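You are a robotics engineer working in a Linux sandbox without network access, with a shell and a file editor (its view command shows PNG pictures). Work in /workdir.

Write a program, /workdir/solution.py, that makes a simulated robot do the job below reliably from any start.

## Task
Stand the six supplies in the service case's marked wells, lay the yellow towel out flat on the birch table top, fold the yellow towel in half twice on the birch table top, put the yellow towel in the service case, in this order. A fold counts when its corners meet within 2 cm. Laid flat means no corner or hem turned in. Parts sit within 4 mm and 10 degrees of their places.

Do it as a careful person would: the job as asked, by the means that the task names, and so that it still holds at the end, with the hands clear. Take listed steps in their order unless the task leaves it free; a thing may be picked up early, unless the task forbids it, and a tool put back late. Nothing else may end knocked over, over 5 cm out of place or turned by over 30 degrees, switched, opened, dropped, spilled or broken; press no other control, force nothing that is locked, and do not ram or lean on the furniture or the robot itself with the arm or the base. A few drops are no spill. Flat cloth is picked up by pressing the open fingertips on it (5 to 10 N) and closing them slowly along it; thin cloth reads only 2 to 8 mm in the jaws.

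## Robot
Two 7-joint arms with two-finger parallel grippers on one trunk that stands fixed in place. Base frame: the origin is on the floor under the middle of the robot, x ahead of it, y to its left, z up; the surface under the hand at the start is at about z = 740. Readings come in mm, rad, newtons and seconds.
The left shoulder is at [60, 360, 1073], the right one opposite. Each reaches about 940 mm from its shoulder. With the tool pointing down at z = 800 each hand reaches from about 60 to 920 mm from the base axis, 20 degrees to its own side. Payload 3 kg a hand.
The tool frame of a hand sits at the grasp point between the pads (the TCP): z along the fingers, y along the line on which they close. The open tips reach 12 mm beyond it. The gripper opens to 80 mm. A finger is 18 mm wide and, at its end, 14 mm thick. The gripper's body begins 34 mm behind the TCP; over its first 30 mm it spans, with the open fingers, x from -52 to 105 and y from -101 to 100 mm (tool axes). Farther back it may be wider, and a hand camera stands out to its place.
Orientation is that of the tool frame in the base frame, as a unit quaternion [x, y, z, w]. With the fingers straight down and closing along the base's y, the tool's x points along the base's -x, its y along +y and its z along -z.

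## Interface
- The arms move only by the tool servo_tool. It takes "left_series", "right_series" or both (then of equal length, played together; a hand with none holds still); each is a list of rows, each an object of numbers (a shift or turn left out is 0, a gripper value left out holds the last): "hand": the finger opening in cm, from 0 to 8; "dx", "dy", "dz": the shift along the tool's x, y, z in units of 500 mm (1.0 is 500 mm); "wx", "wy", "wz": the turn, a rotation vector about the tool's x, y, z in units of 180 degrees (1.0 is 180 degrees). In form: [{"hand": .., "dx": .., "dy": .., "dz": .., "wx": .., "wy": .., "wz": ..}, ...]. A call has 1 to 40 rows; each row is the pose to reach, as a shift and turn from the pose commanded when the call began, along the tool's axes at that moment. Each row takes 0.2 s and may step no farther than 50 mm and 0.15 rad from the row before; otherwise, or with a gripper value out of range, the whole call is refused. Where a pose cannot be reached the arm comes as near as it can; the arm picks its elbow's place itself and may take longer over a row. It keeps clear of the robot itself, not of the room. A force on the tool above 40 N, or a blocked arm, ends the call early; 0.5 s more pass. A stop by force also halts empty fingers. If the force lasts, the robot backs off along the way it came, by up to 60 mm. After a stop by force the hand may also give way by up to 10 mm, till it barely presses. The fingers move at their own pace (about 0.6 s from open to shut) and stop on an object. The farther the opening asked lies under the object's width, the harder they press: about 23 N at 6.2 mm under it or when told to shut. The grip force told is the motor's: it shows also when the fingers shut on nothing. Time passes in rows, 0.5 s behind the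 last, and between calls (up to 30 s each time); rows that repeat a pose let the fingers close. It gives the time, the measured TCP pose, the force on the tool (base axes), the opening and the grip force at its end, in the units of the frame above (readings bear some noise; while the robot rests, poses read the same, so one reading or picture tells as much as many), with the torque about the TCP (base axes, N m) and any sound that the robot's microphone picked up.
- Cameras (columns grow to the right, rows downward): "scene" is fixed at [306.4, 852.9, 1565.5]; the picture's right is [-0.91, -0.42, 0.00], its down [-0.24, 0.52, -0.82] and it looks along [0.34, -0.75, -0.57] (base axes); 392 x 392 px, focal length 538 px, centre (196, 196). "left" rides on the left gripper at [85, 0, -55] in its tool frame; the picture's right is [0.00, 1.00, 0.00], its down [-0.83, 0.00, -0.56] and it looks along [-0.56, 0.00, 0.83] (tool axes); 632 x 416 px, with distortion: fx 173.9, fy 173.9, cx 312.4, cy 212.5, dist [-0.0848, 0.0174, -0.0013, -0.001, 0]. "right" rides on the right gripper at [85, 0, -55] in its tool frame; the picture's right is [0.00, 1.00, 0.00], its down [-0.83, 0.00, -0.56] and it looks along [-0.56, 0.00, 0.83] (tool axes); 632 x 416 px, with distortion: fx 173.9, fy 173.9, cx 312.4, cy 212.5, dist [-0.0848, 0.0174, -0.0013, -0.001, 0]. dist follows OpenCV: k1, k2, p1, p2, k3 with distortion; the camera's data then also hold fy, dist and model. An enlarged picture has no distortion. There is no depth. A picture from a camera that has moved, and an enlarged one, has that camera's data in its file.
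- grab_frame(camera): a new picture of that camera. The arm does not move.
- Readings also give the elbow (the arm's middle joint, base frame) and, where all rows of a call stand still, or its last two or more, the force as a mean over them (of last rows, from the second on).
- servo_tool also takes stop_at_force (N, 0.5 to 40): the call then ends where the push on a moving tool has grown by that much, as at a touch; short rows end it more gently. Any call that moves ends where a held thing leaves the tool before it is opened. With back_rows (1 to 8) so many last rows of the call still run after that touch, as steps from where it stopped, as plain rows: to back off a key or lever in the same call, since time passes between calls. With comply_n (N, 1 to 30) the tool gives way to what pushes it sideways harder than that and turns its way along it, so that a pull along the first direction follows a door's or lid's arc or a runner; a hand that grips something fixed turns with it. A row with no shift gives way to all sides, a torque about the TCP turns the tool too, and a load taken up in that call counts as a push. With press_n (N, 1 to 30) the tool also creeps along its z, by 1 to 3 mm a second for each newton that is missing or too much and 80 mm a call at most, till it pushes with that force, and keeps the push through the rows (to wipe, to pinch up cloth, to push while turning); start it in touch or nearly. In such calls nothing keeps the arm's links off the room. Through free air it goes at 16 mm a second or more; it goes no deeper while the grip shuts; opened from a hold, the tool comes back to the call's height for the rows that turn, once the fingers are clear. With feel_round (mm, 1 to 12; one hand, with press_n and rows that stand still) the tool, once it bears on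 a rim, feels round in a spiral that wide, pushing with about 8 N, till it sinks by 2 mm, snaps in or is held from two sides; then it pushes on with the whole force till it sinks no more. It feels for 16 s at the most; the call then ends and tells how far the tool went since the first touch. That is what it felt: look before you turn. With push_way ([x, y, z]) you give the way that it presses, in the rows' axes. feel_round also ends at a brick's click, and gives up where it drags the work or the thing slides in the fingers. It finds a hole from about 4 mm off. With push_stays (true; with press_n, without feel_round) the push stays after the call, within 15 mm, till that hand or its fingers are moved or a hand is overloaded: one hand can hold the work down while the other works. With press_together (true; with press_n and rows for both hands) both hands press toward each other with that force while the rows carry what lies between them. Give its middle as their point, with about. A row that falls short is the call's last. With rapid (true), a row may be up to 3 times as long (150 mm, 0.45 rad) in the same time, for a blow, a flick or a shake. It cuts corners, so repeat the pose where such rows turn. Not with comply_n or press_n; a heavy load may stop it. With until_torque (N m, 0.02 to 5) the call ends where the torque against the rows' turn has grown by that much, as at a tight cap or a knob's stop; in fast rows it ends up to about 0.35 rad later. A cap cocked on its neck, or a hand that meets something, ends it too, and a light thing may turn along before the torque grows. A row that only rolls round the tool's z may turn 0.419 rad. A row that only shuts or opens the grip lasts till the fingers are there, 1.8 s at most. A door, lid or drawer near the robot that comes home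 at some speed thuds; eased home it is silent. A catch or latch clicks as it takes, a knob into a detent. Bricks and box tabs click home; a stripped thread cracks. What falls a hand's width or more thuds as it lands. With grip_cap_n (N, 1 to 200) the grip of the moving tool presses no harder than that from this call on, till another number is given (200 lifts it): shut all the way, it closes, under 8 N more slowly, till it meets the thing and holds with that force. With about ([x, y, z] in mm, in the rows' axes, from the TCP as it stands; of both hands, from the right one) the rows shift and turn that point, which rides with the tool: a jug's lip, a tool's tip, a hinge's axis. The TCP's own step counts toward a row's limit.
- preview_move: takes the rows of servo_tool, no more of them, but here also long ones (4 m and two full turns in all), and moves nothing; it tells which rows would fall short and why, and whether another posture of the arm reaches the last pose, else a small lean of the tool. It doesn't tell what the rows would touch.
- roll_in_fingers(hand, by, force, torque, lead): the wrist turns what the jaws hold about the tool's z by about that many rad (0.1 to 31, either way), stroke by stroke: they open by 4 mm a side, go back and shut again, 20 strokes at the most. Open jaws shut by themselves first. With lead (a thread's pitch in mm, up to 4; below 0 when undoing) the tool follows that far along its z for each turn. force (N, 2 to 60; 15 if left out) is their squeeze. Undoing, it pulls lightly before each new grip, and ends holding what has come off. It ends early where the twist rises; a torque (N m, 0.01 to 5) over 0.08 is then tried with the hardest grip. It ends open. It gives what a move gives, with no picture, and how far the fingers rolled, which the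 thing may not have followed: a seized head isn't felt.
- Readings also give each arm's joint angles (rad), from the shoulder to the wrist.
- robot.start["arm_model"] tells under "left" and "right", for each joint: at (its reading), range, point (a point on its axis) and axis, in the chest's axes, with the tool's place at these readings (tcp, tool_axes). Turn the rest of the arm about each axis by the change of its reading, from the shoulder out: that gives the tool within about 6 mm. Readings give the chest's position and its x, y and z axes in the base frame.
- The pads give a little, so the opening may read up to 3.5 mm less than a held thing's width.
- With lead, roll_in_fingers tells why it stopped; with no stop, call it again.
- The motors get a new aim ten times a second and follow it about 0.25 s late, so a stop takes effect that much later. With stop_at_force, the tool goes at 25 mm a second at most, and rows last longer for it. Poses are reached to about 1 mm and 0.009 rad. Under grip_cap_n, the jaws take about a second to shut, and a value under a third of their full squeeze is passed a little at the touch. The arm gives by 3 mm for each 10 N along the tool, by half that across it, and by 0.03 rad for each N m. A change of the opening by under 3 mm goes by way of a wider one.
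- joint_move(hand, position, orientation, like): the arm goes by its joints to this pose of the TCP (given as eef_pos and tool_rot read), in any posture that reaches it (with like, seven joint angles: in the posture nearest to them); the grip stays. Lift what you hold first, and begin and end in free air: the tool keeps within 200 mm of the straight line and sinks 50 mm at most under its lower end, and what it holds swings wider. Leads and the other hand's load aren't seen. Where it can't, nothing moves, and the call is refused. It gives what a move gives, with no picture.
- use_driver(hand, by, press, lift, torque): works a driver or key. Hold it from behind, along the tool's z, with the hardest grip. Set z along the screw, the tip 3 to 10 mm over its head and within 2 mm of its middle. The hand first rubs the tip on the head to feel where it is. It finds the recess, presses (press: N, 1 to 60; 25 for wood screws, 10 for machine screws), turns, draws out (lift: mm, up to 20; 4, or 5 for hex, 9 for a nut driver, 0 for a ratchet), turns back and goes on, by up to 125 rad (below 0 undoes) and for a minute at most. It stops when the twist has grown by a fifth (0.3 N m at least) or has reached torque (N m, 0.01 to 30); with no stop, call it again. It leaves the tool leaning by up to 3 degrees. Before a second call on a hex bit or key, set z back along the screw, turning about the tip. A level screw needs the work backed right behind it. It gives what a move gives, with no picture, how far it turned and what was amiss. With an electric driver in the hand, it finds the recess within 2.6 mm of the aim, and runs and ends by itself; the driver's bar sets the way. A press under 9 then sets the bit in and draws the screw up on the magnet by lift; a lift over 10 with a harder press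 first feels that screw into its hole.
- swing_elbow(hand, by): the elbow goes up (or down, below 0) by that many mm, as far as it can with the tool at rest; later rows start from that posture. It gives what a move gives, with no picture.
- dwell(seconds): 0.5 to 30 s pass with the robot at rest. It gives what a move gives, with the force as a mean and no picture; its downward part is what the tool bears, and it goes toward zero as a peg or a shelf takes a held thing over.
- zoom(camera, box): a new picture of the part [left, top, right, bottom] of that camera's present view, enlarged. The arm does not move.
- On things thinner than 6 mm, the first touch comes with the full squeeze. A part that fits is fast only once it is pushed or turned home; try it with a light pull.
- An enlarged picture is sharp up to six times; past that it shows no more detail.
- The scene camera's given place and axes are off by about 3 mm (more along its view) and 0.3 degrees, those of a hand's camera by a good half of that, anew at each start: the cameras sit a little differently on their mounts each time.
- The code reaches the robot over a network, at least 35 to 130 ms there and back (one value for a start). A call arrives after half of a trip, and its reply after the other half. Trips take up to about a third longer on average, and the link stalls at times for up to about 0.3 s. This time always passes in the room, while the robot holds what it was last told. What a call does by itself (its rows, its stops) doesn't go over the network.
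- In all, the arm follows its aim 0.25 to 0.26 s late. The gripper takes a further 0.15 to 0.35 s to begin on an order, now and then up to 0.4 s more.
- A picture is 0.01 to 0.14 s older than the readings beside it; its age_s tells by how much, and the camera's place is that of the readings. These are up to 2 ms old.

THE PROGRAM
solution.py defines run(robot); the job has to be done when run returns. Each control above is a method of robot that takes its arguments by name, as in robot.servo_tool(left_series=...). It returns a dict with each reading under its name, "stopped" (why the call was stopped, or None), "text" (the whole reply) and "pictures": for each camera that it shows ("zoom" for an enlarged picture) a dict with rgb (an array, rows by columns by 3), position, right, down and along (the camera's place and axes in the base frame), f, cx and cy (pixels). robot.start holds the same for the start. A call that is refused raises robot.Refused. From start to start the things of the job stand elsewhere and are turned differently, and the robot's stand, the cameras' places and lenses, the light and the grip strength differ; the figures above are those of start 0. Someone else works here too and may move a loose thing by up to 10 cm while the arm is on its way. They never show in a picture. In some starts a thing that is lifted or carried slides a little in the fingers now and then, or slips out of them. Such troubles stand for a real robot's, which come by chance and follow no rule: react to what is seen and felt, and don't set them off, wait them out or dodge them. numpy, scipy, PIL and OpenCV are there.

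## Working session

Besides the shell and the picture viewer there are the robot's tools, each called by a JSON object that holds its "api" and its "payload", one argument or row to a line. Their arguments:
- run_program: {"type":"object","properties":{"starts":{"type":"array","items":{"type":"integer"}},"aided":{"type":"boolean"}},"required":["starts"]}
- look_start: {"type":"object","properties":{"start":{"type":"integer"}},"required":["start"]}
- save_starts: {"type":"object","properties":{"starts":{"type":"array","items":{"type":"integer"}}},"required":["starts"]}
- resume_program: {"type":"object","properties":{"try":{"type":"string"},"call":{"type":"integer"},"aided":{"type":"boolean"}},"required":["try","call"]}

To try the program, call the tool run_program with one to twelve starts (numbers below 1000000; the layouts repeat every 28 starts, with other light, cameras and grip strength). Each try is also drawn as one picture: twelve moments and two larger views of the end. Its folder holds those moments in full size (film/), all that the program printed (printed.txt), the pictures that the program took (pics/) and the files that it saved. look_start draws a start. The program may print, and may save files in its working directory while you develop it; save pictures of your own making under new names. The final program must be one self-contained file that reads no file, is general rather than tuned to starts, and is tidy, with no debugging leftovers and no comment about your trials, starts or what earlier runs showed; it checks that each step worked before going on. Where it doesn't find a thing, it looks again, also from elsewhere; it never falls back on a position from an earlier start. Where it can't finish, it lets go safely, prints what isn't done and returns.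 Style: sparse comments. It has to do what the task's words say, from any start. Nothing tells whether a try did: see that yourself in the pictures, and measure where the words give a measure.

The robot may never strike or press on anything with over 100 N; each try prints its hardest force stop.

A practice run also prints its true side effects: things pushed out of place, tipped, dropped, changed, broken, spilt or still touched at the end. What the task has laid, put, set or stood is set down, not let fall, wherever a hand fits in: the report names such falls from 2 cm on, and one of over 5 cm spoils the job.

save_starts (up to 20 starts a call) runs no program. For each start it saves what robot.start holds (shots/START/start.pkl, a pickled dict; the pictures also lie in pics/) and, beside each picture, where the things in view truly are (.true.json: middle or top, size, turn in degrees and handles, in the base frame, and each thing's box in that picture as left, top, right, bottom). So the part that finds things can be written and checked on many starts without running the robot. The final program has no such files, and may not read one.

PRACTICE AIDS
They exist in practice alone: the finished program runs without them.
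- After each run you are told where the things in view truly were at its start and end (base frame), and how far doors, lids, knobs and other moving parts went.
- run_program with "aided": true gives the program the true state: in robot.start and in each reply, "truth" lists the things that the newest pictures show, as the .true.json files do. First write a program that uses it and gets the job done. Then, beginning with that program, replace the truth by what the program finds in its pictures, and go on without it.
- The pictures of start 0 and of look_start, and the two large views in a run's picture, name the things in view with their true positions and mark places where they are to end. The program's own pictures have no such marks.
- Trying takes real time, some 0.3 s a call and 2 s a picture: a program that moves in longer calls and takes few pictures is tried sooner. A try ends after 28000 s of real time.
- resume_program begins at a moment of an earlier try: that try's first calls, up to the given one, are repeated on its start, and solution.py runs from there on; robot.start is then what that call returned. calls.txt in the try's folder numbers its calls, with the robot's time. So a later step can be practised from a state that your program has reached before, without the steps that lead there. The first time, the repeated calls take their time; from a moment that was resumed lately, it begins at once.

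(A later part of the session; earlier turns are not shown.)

```bash
cd /workdir && cat src/d_supplies.py
```

```text
Job = namedtuple("Job", "supply hand offset width pick put goal")


def hand_boxes(gap):
    """The hand as boxes in tool axes, for the half with y above zero."""
    g = gap / 2
    return np.array([[(-9.5, g, -6), (9.5, g + 14.5, TIP)], [(-10.5, g + 8, -15), (10.5, g + 21, -6)],
                     [(-11, g + 12, -34), (11, g + 26.5, -15)], [(-20, 0, -110), (20, 103, -34)],
                     [(-52, 0, -80), (-29, 17, -39)], [(20, 0, -80), (66, 8, -48)], [(66, 0, -80), (107, 16, -35)]])


def clearance(p, r, gap, points):
    local = (points[norm(points - p) < 170] - p) @ r
    local[:, 1] = abs(local[:, 1])
    boxes = hand_boxes(gap)[:, :, None]
    return norm(np.maximum(np.maximum(boxes[:, 0] - local, local - boxes[:, 1]), 0)).min(initial=50)


def supply_points(supply, foot, axis):
    circle = toward(np.arange(0, 360, 30)).T @ np.linalg.svd(axis[None])[2][1:]
    levels = [(supply.radius, z) for z in np.arange(supply.label + 5, 0, -9)]
    levels += [(supply.cap, supply.height), (supply.cap, supply.height - 9), (supply.cap / 3, supply.height)]
    return foot + np.vstack([radius * circle + z * axis for radius, z in levels])


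def bench_points(case):
    """Room to keep out of: the case, the parts beside its wells and the leaflet that leans behind the supplies."""
    x, y = grid(vec(0, 5), 400, 10).reshape(-1, 2).T
    inside = (abs(x) <= 100) & (abs(y) <= 145)
    z = np.select([x >= 245, (y >= 195) & (x > -70), inside & (abs(x) < 95) & (abs(y + 45) < 95), inside],
                  [TABLE + (x - 240) * 1.6, TABLE + np.where(x > 90, 64, 28), FLOOR - 2, RIM])
    return np.c_[case(np.c_[x, y]), z][z > 0]


def first_choice(options):
    return max(options, key=lambda option: option[0], default=(None, None))


def merit(hand, p, r, gap, points):
    """Rates a pose by the room around the hand and the ease of the arm; None if it will not do."""
    if not (in_reach(hand, p, r) and in_reach(hand, vec(p[:2], CRUISE), r)):
        return None
    room = clearance(p, r, gap, points)
    strain = 0.1 * max(stretch(hand, p, r) - 685, 0) + 0.004 * abs(wrist_turn(hand, p, angles(r)[0]) + 30)
    return 20 + min(room, 10) - strain - 0.035 * abs(angles(r)[1]) if room > 1.5 else None


class Supplies:
    def __init__(self, rig, eyes):
        self.rig, self.eyes = rig, eyes
        self.case = None
        self.housed = set()
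        self.seen = {}

    def loose(self):
        return [s for s in SUPPLIES if s not in self.housed]

    def locate_case(self):
        """Finds the case; a supply that no view shows in its well counts as loose again."""
        spots = [(650, 190), (650, -50), (650, 420), (480, 190), (780, 190), (480, -100), (600, -350)]
        looks = [(vec(spot) - [40, 0], vec(spot), 185) for spot in spots]
        if self.case:
            looks = [(self.case(x, y), self.case(0, 100), 130) for x, y in ((-130, 100), (-60, -30), (-90, 200))] + looks
        sure, sightings = set(), 0
        for eye, spot, radius in looks:
            hand = "left" if spot[1] > -60 else "right"
            view = self.eyes.look_from(hand, vec(eye, TABLE + 175 + radius), 0, vec(spot, DECK), radius)
            case, agreed = find_case(view, self.housed)
            log('case', case and (case.origin.round(1), round(case.yaw, 2)), len(agreed))
            if case:
                self.case, sure, sightings = case, sure | set(agreed), sightings + 1
                if self.housed <= sure or sightings == 3:
                    break
        if not sightings:
            raise Failed("the service case was not found")
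        self.housed &= sure

    def survey(self, first=()):
        """Looks for the loose supplies, place by place, each place from two sides."""
        places = [self.case(p) for p in ((160, 40), (130, -210), (10, -20), (160, 190), (-20, -300), (-200, 100),
                                         (-200, -150), (0, 250), (-200, 350), (-200, -400), (160, -90))]
        best = {s: best_of([]) for s in self.loose()}
        for spot in list(first) + places:
            hand = "left" if spot[1] > -30 else "right"
            views = [self.eyes.look_from(hand, vec(spot + [-90, y], TABLE + 290), 0, vec(spot, TABLE + 30), 150)
                     for y in (70, -70)]
            for supply in best:
                for find, handicap in ((find_standing, 0), (find_fallen, 0.1)):
                    if best[supply].score < 0.47:
                        seen = find(views, supply)
                        log('  see', supply.name, find.__name__, round(seen.score, 2), seen.score > .3 and (self.rig.robot.err(supply, seen.foot + seen.axis * supply.height / 2), seen.foot[2].round(), seen.axis.round(2)))
                        if seen.score > best[supply].score + handicap:
                            best[supply] = seen
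            if all(seen.score >= 0.47 for seen in best.values()):
                break
        self.seen = {s: seen for s, seen in best.items() if seen.score > 0.38}

    def obstacles(self, but):
        return np.vstack([bench_points(self.case)]
                         + [supply_points(s, vec(self.case(s.well), FLOOR), UP) for s in self.housed]
                         + [supply_points(s, seen.foot, seen.axis) for s, seen in self.seen.items() if s != but])

    def free_spot(self):
        """A bare patch of table that both hands reach."""
        middle = vec(400, 0)
        view = self.eyes.look_from("left", vec(middle, TABLE + 330), 0, vec(middle, TABLE), 230)
        places = grid(middle, 240, 4)
        bare = ndimage.median_filter(view.read(view.bare(), lifted(places, TABLE)) > 0.5, 3)
        worth = np.minimum(4 * ndimage.distance_transform_edt(bare), 135) - 0.15 * norm(places - middle)
        return places.reshape(-1, 2)[worth.argmax()]

    def plan_upright(self, supply, goal):
        """The hand, lean and headings with the most room around the supply and around its goal."""
        def best_axes(hand, p, lean, gap):
            rated = ((merit(hand, p, r, gap, points), r) for r in (ori(yaw, lean) for yaw in range(-180, 180, 10)))
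            return first_choice(option for option in rated if option[0])

        points, options = self.obstacles(supply), []
        slim = supply.cap < supply.radius - 2
        width = supply.cap + (supply.cap if slim else supply.radius)
        depths = (supply.height - supply.neck - 15.5,) if slim else (12, 4)
        for hand, depth, lean in itertools.product(HANDS, depths, (0, 8, -8, 16, -16, 24, -24, -34)):
            offset = (supply.height - depth) * UP
            here, pick = best_axes(hand, self.seen[supply].foot + offset, lean, width + 14)
            there, put = best_axes(hand, goal + offset, lean, width + 8) if here else (None, None)
            if there:
                options.append((here + there + 0.25 * depth, Job(supply, hand, offset, width, pick, put, goal)))
        return first_choice(options)[1]

    def plan_raise(self, supply):
        """Takes a lying supply at a slant, so that a quarter turn of the hand stands it up on the spot."""
        (_, foot, axis), points, options = self.seen[supply], self.obstacles(supply), []
        pick, put = ori(heading(axis), -48), ori(heading(axis), 42)
        along = max(0.55 * supply.height, 33)
        offset = along * axis + (max(supply.radius + 2, 17) + TABLE - foot[2] - along * axis[2]) * UP
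        goal = vec((foot + offset)[:2], TABLE)
        for hand in HANDS:
            rates = [merit(hand, p, r, 2 * supply.radius + 14, points) for p, r in ((foot + offset, pick), (goal + along * UP, put))]
            sideways = abs(np.sin(np.radians(wrist_turn(hand, goal, heading(axis)))))
            if all(rates) and sideways > 0.8 and self.case.local(goal)[0] < -200:
                options.append((sideways, Job(supply, hand, offset, 2 * supply.radius, pick, put, goal)))
        return first_choice(options)[1]

    def plan_lay(self, supply, spot):
        """Takes a fallen supply from above and lays it where there is room to raise it."""
        (_, foot, axis), points, options = self.seen[supply], self.obstacles(supply), []
        holds = [(z, supply.radius) for z in np.linspace(9, supply.label, 4)] + [(supply.height - 7, supply.cap)]
        for hand, (along, radius), flip, lean, roll, way in itertools.product(
                HANDS, holds, (0, 180), (0, 15, -15, -30), (0, 20, -20), (90, -90)):
            offset = along * axis + max(2, 16 - supply.radius + abs(roll) * 0.4) * UP
            pick = ori(heading(axis) + flip, lean, roll)
            bearing = heading(spot - SHOULDER[hand][:2]) + way
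            put = ori(bearing + flip, lean)
            rate = merit(hand, foot + offset, pick, 2 * radius + 8, points)
            if rate and in_reach(hand, vec(spot, TABLE), put):
                goal = vec(spot - along * toward(bearing), TABLE + supply.radius)
                rate -= 0.05 * abs(along - 0.45 * supply.height) + 0.15 * abs(roll)
                options.append((rate, Job(supply, hand, offset, 2 * radius, pick, put, goal)))
        return first_choice(options)[1]

    def next_job(self):
        loose = [s for s in self.loose() if s in self.seen]
        for supply in sorted(loose, key=lambda s: self.seen[s].axis[2] > 0.9):
            if self.seen[supply].axis[2] > 0.9:
                job = self.plan_upright(supply, vec(self.case(supply.well), FLOOR))
                if not job and self.case.local(self.seen[supply].foot)[0] > -150:
                    job = self.plan_upright(supply, vec(self.free_spot(), TABLE))
            else:
                job = self.plan_raise(supply) or self.plan_lay(supply, self.free_spot())
            if job:
                return job
        return None

    def pick(self, job):
        """Grips the supply; False if it or its neighbours are no longer where they were seen."""
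        rig, supply, hand = self.rig, job.supply, job.hand
        _, foot, axis = self.seen[supply]
        middle, opening = foot + 0.6 * supply.height * axis, job.width + 14
        rig.park(OTHER[hand])
        rig.travel(hand, vec((foot + job.offset)[:2], CRUISE), job.pick, 80, grip_cap_n=200)
        view = self.eyes.look(hand, middle, 125)
        for other in self.seen:
            seen = find_standing([view], other)
            if other != supply and seen.score > 0.6 and self.seen[other].axis[2] > 0.9:
                self.seen[other] = seen
        room = [clearance(foot + job.offset, job.pick, gap, self.obstacles(supply)) for gap in (opening, opening - 6)]
        opening -= 6 * (room[0] < 1.5)
        if max(room) < 0.5 or slide_supply([(view, view.likeness(supply.tint))], supply, foot, axis, 6).score < 0.25:
            return False
        over = job.offset + (supply.height * axis[2] - job.offset[2] + 17 if axis[2] > 0.9 else 35) * UP
        rig.move(hand, foot + over + 18 * UP, job.pick, opening, step=25)
        view = self.eyes.look(hand, middle, 60)
        score, foot, _ = slide_supply([(view, view.likeness(supply.tint))], supply, foot, axis, 9)
        log(' hover', round(score, 2), rig.robot.err(supply, foot + axis * supply.height / 2))
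        if score < 0.3:
            return False
        foot = foot + vec(0.6 * job.pick[:2, 0], 0)
        rig.settle(hand, foot + over, job.pick)
        if rig.move(hand, foot + job.offset, job.pick, step=4, stop_at_force=5):
            if norm(rig.at(hand) - foot - job.offset) > 5:
                return False
        else:
            rig.settle(hand, foot + job.offset, job.pick)
        rig.move(hand, gap=0)
        log(' shut', brief(rig, hand), job.width); inhand(rig, hand, supply)
        if abs(rig.gap(hand) - job.width + 1) > 4:
            rig.move(hand, gap=opening)
            return False
        return True

    def holding(self, job):
        return self.rig.gap(job.hand) > 8

    def carry(self, job, grip):
        """Takes the supply over its goal, no higher than the things on the way require."""
        rig, hand, points = self.rig, job.hand, self.obstacles(job.supply)
        start = rig.at(hand)[2] + 25
        upright = self.seen[job.supply].axis[2] > 0.9
        for z in np.arange(max(start, DECK + 28 + grip[2]) if upright else CRUISE - 30, CRUISE + 20, 8):
            way = rig.arc(hand, job.goal + grip, job.put, height=z)
            poses = [blend(a, b, t) for a, b in zip(way, way[1:]) for t in np.linspace(0, 1, 12)]
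            tall = points[points[:, 2] > z - grip[2] - 18, :2]
            if all(clearance(p, r, job.width, points) > 14 and norm(tall - p[:2]).min(initial=99) > job.supply.radius + 18
                   for p, r in poses):
                break
        rig.move(hand, way[0][0], step=12)
        return self.holding(job) and not rig.path({hand: way}, step=30) and self.holding(job)

    def let_go(self, job):
        self.rig.move(job.hand, gap=job.width + 8)
        self.rig.shift(job.hand, 50 * UP, step=12)

    def set_down(self, job, grip):
        rig, hand, supply = self.rig, job.hand, job.supply
        axis = job.put @ job.pick.T @ self.seen[supply].axis
        rig.move(hand, job.goal + grip + (18 - supply.height * min(axis[2], 0)) * UP, job.put, step=20)
        rig.move(hand, job.goal + grip - 6 * UP, job.put, step=2, stop_at_force=3)
        held = self.holding(job)
        self.let_go(job)
        self.seen[supply] = Sighting(1.0, job.goal, UP if axis[2] > 0.9 else vec(unit(axis[:2]), 0))
        return held

    def sink(self, job, seat):
        """Lowers the supply; where it meets the edge of its well, a light push lets it slide in."""
        rig, hand, before = self.rig, job.hand, np.inf
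        rig.move(hand, seat - 2 * UP, job.put, step=2.5, stop_at_force=4)
        log(' down', round(rig.at(hand)[2] - seat[2], 1))
        while self.holding(job) and 2 < rig.at(hand)[2] - seat[2] < before - 0.7:
            before = rig.at(hand)[2] - seat[2]
            rig.move(hand, hold=4, press_n=5, push_way=(-UP @ job.put).tolist())
            log(' down', round(rig.at(hand)[2] - seat[2], 1))
        return rig.at(hand)[2] - seat[2] < 13

    def insert(self, job, grip):
        rig, hand, well = self.rig, job.hand, job.goal[:2]
        found, score = find_ring(self.eyes.look(hand, vec(well, DECK), 55), job.supply, well, 6)
        log(' ring', round(score, 2), (found - well).round(1), (found - job.supply.well - rig.robot.all['service case']['centre'][:2]).round(1))
        if score < 0.35:
            rig.travel(hand, vec(well + 20 * toward(angles(job.put)[0]), CRUISE), job.put)
            found, score = find_ring(self.eyes.look(hand, vec(well, DECK), 55), job.supply, well, 9)
            if score < 0.35:
                return False
        rig.path({hand: [(vec(found, rig.at(hand)[2]), job.put, None), (vec(found, DECK + 18) + grip, None, None)]}, step=20)
        around = Frame(found, angles(job.put)[0])
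        for aside in ((0, 0), (1.3, 0), (-1.3, 0), (0, 1.3), (0, -1.3), (2.8, 0), (-2.8, 0)):
            rig.settle(hand, vec(around(aside), rig.at(hand)[2]), job.put)
            inhand(rig, hand, job.supply)
< truncated lines 268-269 >
...ng(job):
                break
            rig.shift(hand, 9 * UP, step=5)
        if not (seated and self.holding(job)):
            return False
        self.let_go(job)
        self.case = Frame(self.case.origin + (found - well) / 2, self.case.yaw)
        self.housed.add(job.supply)
        del self.seen[job.supply]
        return True

    def roll_free(self, supply):
        """Rolls a fallen supply under the closed fingertips, away from what hems it in."""
        rig, (_, foot, axis), points, options = self.rig, self.seen[supply], self.obstacles(supply), []
        middle = foot + 0.6 * supply.label * axis
        walls, top = points[points[:, 2] > middle[2], :2], middle + (supply.radius + TIP) * UP
        away = max((vec(toward(heading(axis) + turn), 0) for turn in (90, -90)),
                   key=lambda way: norm(walls - (middle + 12 * way)[:2]).min() + 0.01 * norm(walls - (middle + 30 * way)[:2]).clip(0, 60).sum())
        for hand, turn, lean, back in itertools.product(HANDS, (0, 90, 180, -90), (0, 15, -15, -30), (10, 5, 0, -4, -8)):
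            r, half = ori(heading(axis) + turn, lean * (turn % 180 == 0)), 9 if turn % 180 else 14
            stroke = [top - back * away, top + (back + 2 * half - 5) * away]
            rates = [merit(hand, p, r, 0, points) for p in stroke]
            if all(rates) and abs(back) < half - 3:
                options.append((min(rates) + 2 * (back + half), (hand, r, stroke)))
        if axis[2] > 0.9 or not options:
            return False
        hand, r, (start, end) = first_choice(options)[1]
        log('roll', supply.name, hand, start.round(), end.round(), angles(r).round())
        rig.park(OTHER[hand])
        rig.travel(hand, start + 20 * UP, r, 0)
        if rig.move(hand, start - 8 * UP, r, step=2, stop_at_force=3):
            rig.move(hand, hold=4, press_n=3, push_way=(-UP @ r).tolist())
            rig.shift(hand, end - start, step=3, hold=2)
        rig.shift(hand, 40 * UP, step=10)
        return True

    def do(self, job):
        grip = job.put @ job.pick.T @ job.offset
        if not self.pick(job):
            return False
        if self.carry(job, grip) and (self.insert if job.goal[2] == FLOOR else self.set_down)(job, grip):
            return True
        if self.holding(job) and self.rig.gap(job.hand) < job.width + 3:
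            back = job._replace(put=job.pick, goal=self.seen[job.supply].foot)
            self.rig.travel(job.hand, vec((back.goal + job.offset)[:2], CRUISE), job.pick)
            self.set_down(back, job.offset)
        else:
            self.housed.add(job.supply)
            self.rig.wait(3)
        return False

    def stow(self):
        self.survey()
        for _ in range(30):
            job = self.next_job()
            if job: log(job.supply.name, job.hand, job.offset.round(), angles(job.pick).round(), angles(job.put).round(), job.goal.round())
            if job and self.do(job):
                continue
            changed = [self.rig.at(job.hand)[:2]] if job else [self.seen[s].foot[:2] for s in self.seen if self.roll_free(s)]
            waiting = self.loose()
            self.locate_case()
            if not self.loose() or not changed and self.loose() == waiting:
                break
            self.survey(changed)
        if self.loose():
            raise Failed("not in their wells: " + ", ".join(s.name for s in self.loose()))
```

```bash
cd /workdir && sed -n 1,200p src_116/g_fold.py | grep -n "pull_flat" -A14 | head -70; sed -n 45,110p src_119/g_fold.py
```

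```text
60:    def pull_flat(self, middle, line, width):
61-        """Slides the strip's halves apart, which takes the ridge out again."""
62-        start, end = (bar(middle, CLOTH + 5, half, line, gap=80) for half in (120, 139))
63-        if self.straddle(start) and self.bear(HANDS, 6):
64-            self.rig.go({h: (vec(p[:2], self.rig.aim[h][0][2]), None, None) for h, (p, _, _) in end.items()}, step=2, hold=2)
65-        self.release(32)
66-
67-    def take_ridge(self, middle, line, width, leans):
68-        """Pinches up both ends of the middle line, the way round that brings the flatter corner out on top."""
69-        rig, near, hems = self.rig, OTHER[self.flatter], middle - width / 2 * toward(line)
70-        # The lower hem only rises with the upper one where it has been rucked before.
71-        self.plough(near, hems, toward(line), 42, 22)
72-        closeup(rig, [near])
73-        self.release(40)
74-        poses = bar(middle + 4 * toward(line), CLOTH + 6, width / 2 - 13, line - 90 * SIDE[self.flatter], gap=46, leans=leans)
--
90:            self.pull_flat(*strip(outline))
91-            outline = self.overview()
92-            if not self.folded(outline, 317, 12, 0.92):
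93-                break
94-        return False
95-
96-    def line_up(self, outline, place, facing):
97-        """Slides the folded towel there under the open fingertips, and turns the side that faces this way to the case."""
98-        rig, hand = self.rig, "left" if place[1] > 20 else "right"
99-        rig.park(OTHER[hand])
100-        self.hover(hand, vec(outline.middle, CLOTH + 40), ori(heading(-outline.side(facing).inward)), 80)
101-        rig.move(hand, vec(outline.middle, CLOTH + 6), step=15)
102-        slid = self.bear([hand], 5) and not rig.move(hand, vec(place, rig.aim[hand][0][2]), ori(self.case.yaw), step=8, turn=0.07)
103-        self.where = rig.at(hand)[:2]
104-        return slid
        return self.both(*[{h: (rig.aim[h][0] + by, None, 22) for h in HANDS}
                           for by in ((0, 0, 0), (0, 0, 0), (34, 0, 3), (34, 0, 60))], step=10)

    def plough(self, hand, tip, inward, depth, rest):
        """One fingertip pins the cloth behind its edge; the other, flush with the table, pushes all layers up against it."""
        rig, r = self.rig, ori(heading(inward) + 90 * SIDE[hand] * np.sign(-inward[0]), 0, 2.8 * SIDE[hand] * np.sign(inward[0]))
        sweep = [(vec(tip + (depth - gap / 2) * inward, CLOTH + 6), r, gap) for gap in np.linspace(depth + 12, rest, 16)]
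        rig.park(OTHER[hand])
        self.hover(hand, sweep[0][0] + 50 * UP, r, depth + 12)
        rig.move(hand, *sweep[0], step=15)
        if not self.bear([hand], 6):
            return False
        sunk = (rig.aim[hand][0] - sweep[0][0])[2]
        return not rig.play({hand: [(p + sunk * UP, r, gap) for p, r, gap in sweep + sweep[-1:] * 3]})

    def line_up(self, outline, place):
        """Slides the folded towel there under the open fingertips, and sets it square to the table."""
        rig = self.rig
        rig.park("left")
        self.hover("right", vec(outline.middle, CLOTH + 40), ori(heading(-outline.side(vec(1, 0)).inward)), 80)
        rig.move("right", vec(outline.middle, CLOTH + 6), step=15)
        if self.bear(["right"], 5):
            rig.move("right", vec(place, rig.aim["right"][0][2]), ori(), step=6, turn=0.07)
        self.where = rig.at("right")[:2]

    def notched(self, hems, line):
        """Whether the hems between the fingers have all left the table."""
        view = self.eyes.look("right", vec(hems, TABLE), 45)
        bare = (view.read(np.float32(yellow(view)), lifted(Frame(hems, line)(grid(vec(0, 0), 28, 1)), TABLE)) > 0.5).argmax(0)
        log('  notch', bare[::4], bare[20:37].max() - np.median(bare))
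        return bare[20:37].max() - np.median(bare) > 3.5

    def take_ridge(self, middle, line, width):
        """Pinches up both ends of the middle line. The lower hem only rises where it is bent over the table's edge."""
        def pose(z, lean, gap=None):
            return bar(middle, CLOTH + z, width / 2 - 9, line - 90, gap=gap, leans=(8, lean))

        def sweep(first, last):
            rig.play({h: [(*rig.aim[h], gap) for gap in vec(np.linspace(first, last, 9), last, last)] for h in HANDS})

        rig = self.rig
        if not (self.straddle(pose(6, 13, 46)) and self.bear(HANDS, 7)):
            return False
        rel(rig, wrists(rig))
        sweep(43, 16)
        closeup(rig, ['left']); rel(rig)
        if self.notched(middle - width / 2 * toward(line), line):
            rig.go({h: (rig.aim[h][0] + 1.5 * UP, None, 0) for h in HANDS}, hold=5)
            self.both(pose(7, 13), step=2, hold=3)
            log(' ridge', [rig.gap(h) for h in HANDS]); closeup(rig, HANDS)
            if all(1.5 < rig.gap(h) < 10 for h in HANDS):
                return True
        self.both(pose(3, 13), pose(3, 13, 12), step=3, hold=3)
        if self.bear(HANDS, 6):
            sweep(18, 54)
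        return False

    def quarter(self, outline):
        for _ in range(6):
            middle, line, width = strip(outline)
            place = vec(self.edge - 10 + width / 2, 80)
            log('  strip', (middle - place).round(1), round(line, 1))
            if (abs(middle - place) > [4.5, 30]).any() or abs(line) > 6:
                self.line_up(outline, place + outline.middle - middle)
            elif self.take_ridge(middle, line, width):
                return self.comb(200, 45, (8, 2))
```

```bash
cd /workdir && ls runs | tail -12; cat runs/124_*/log.txt | cut -c1-220; grep -h "ridge" runs/12[0-4]_*/log.txt
```

```text
119_start4
119_start8
120_start2
121_start2
122_start11
122_start12
122_start5
122_start6
122_start7
122_start9
123_start7
124_start7
edge 236.0 246.0
view[7] t=672.1 area=0.505 own=[[267,156,747],[265,152,741],[270,-163,741],[268,-160,745]] open=0.52 top=748.0 
 folded? [159.2 320.3] 0.969 pairs=[7,5,315,316,319,312]
  strip [-12.9 -71. ] -0.1
  bear [(754.4, 5.73)]
view[20] t=688.9 area=0.502 own=[[276,225,747],[274,221,741],[280,-92,741],[278,-88,745]] open=0.52 top=749.0 
 folded? [158.7 319.2] 0.971 pairs=[7,6,313,313,317,309]
  strip [-3.6 -0.7] -0.0
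  bear [(753.9, 5.3)]
   rel[[55,-69,40],[6,-27,14]] [[-152,-80,-12],[-149,-82,-18],[156,-75,-18],[151,-77,-14]] pairs=[7,7,305,303,308,300]
  bear [(754.5, 3.31), (755.5, 7.95)]
   rel[16.0, 15.4] [[-139,-81,-8],[-138,-82,-14],[142,-76,-14],[139,-77,-10]] pairs=[6,5,280,278,281,277]
 ridge [(4.8, 9.6), (3.0, 22.2)]
  bear [(754.4, 5.52), (755.3, 7.74)]
view[61] t=766.0 area=0.484 own=[[280,224,748],[278,222,741],[284,-79,741],[282,-75,745]] open=0.49 top=754.0 
 folded? [160.3 307.5] 0.962 pairs=[8,6,301,299,303,297]
  strip [1.9 4.4] -0.2
  bear [(754.1, 4.99)]
   rel[[58,-73,44],[-6,-1,13]] [[-146,-85,-11],[-143,-88,-17],[154,-77,-17],[150,-78,-13]] pairs=[7,6,297,296,300,293]
  bear [(754.2, 5.46), (755.2, 9.07)]
   rel[16.1, 15.9] [[-131,-85,-7],[-134,-85,-14],[145,-76,-14],[143,-76,-10]] pairs=[8,4,279,274,276,277]
 ridge [(5.8, 11.8), (4.6, 8.1)]
 grip [5.8, 4.6] [[60,-73,45],[-6,-1,14]]
   rel [[-131,-83,-16],[-137,-81,-24],[142,-80,-24],[139,-80,-20]] pairs=[10,5,279,270,273,276]
   rel hang [[-19,-72,-148],[1,-70,-154],[1,-78,-156],[12,-78,-146]] pairs=[21,14,8,32,22,15]
   [92] stopped in row 29 (right hand): the held thing left the tool; the commanded pose is now the measured one
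   rel land[[55,-78,31],[-16,31,18]] [[-142,-74,-8],[-149,-70,-19],[-146,-73,-19],[-134,-80,-19]] pairs=[14,14,4,15,12,18]
view[100] t=850.5 area=0.261 own=[[290,-26,752],[285,-24,741],[289,-28,741],[302,-34,741]] open=0.26 top=757.0 
 folded? [163.9 165.6] 0.943 pairs=[12,14,6,18,11,20]
 ridge [6.9, 4.0]
 ridge [3.6, 2.9]
 ridge [6.9, 2.5]
 ridge [6.8, 2.6]
 ridge [5.7, 2.9]
 ridge [(5.4, 10.4), (3.2, 1.0)]
 ridge [(4.8, 9.6), (3.0, 22.2)]
 ridge [(5.8, 11.8), (4.6, 8.1)]
```

```bash
cd /workdir; sed -n 262,272p src/d_supplies.py; cat wl.py; tail -30 runs/124_*/calls.txt | cut -c1-200
```

```text
                return False
        rig.path({hand: [(vec(found, rig.at(hand)[2]), job.put, None), (vec(found, DECK + 18) + grip, None, None)]}, step=20)
        around = Frame(found, angles(job.put)[0])
        for aside in ((0, 0), (1.3, 0), (-1.3, 0), (0, 1.3), (0, -1.3), (2.8, 0), (-2.8, 0)):
            rig.settle(hand, vec(around(aside), rig.at(hand)[2]), job.put)
            inhand(rig, hand, job.supply)
            seated = self.sink(job, vec(around(aside), FLOOR) + grip)
            if seated or not self.holding(job):
                break
            rig.shift(hand, 9 * UP, step=5)
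        if not (seated and self.holding(job)):
import sys,re,glob
# compact towel log: wl.py NNN [start]
for d in sorted(glob.glob(f'runs/{sys.argv[1]}_start{sys.argv[2] if len(sys.argv)>2 else "*"}')):
    out=[]; on=False
    for l in open(d+'/log.txt'):
        l=l.strip()
        if l.startswith(('edge','view')): on=True
        if not on or l.startswith(('seen','rel','options','bear')) or 'changed by as much' in l: continue
        m=re.match(r'view\[(\d+)\] t=\S+ area=(\S+) own=(\S+)',l)
        if m: l=f'\n [{m[1]}] {m[2]}' + (' z='+','.join(str(k[2]-741) for k in eval(m[3])) if float(m[2])>.9 else '')
        l=re.sub(r'pinch (.)[a-z]* ([0-9.]*) .*\] ',r'\1\2:',l)
        l=re.sub(r'smooth (.)\w+ (\S+) (\d+) (\S+).*',r'sm(\4)',l)
        l=re.sub(r'stopped in row.*?\((.)\w+ hand\).*limit at.*',r'F\1',l)
        l=re.sub(r'np.float64|[\'\[\]]|, (?=\()','',l) if l.startswith(('worth','curls')) else l
        l=l.replace('hand out of reach, approached as far as the arm can','OOR').replace('None','H')[:170]
        out.append(l)
    s=' '.join(out)
    s=re.sub(r'\n (\[\d+\] 0\.[0-3]\d+) (?!worth|folded)',r'\1 ',s)
    print('==',d,s)
347 787.6 s servo_tool
348 788.8 s servo_tool
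349 788.8 s zoom
350 792.0 s servo_tool
351 798.2 s servo_tool
352 799.8 s servo_tool
353 801.0 s servo_tool
354 802.1 s servo_tool
355 802.2 s zoom
356 803.4 s servo_tool
357 804.5 s servo_tool
358 805.7 s servo_tool
359 806.9 s servo_tool
360 808.1 s servo_tool
361 813.9 s servo_tool
362 813.9 s zoom
363 816.2 s servo_tool
364 818.4 s servo_tool
365 818.4 s zoom
366 821.2 s servo_tool
367 828.0 s servo_tool
368 834.9 s servo_tool
369 836.2 s servo_tool
370 837.4 s servo_tool
371 838.9 s servo_tool
372 842.9 s servo_tool
373 846.5 s joint_move
374 850.5 s servo_tool
375 850.6 s zoom
376 850.6 s zoom
```

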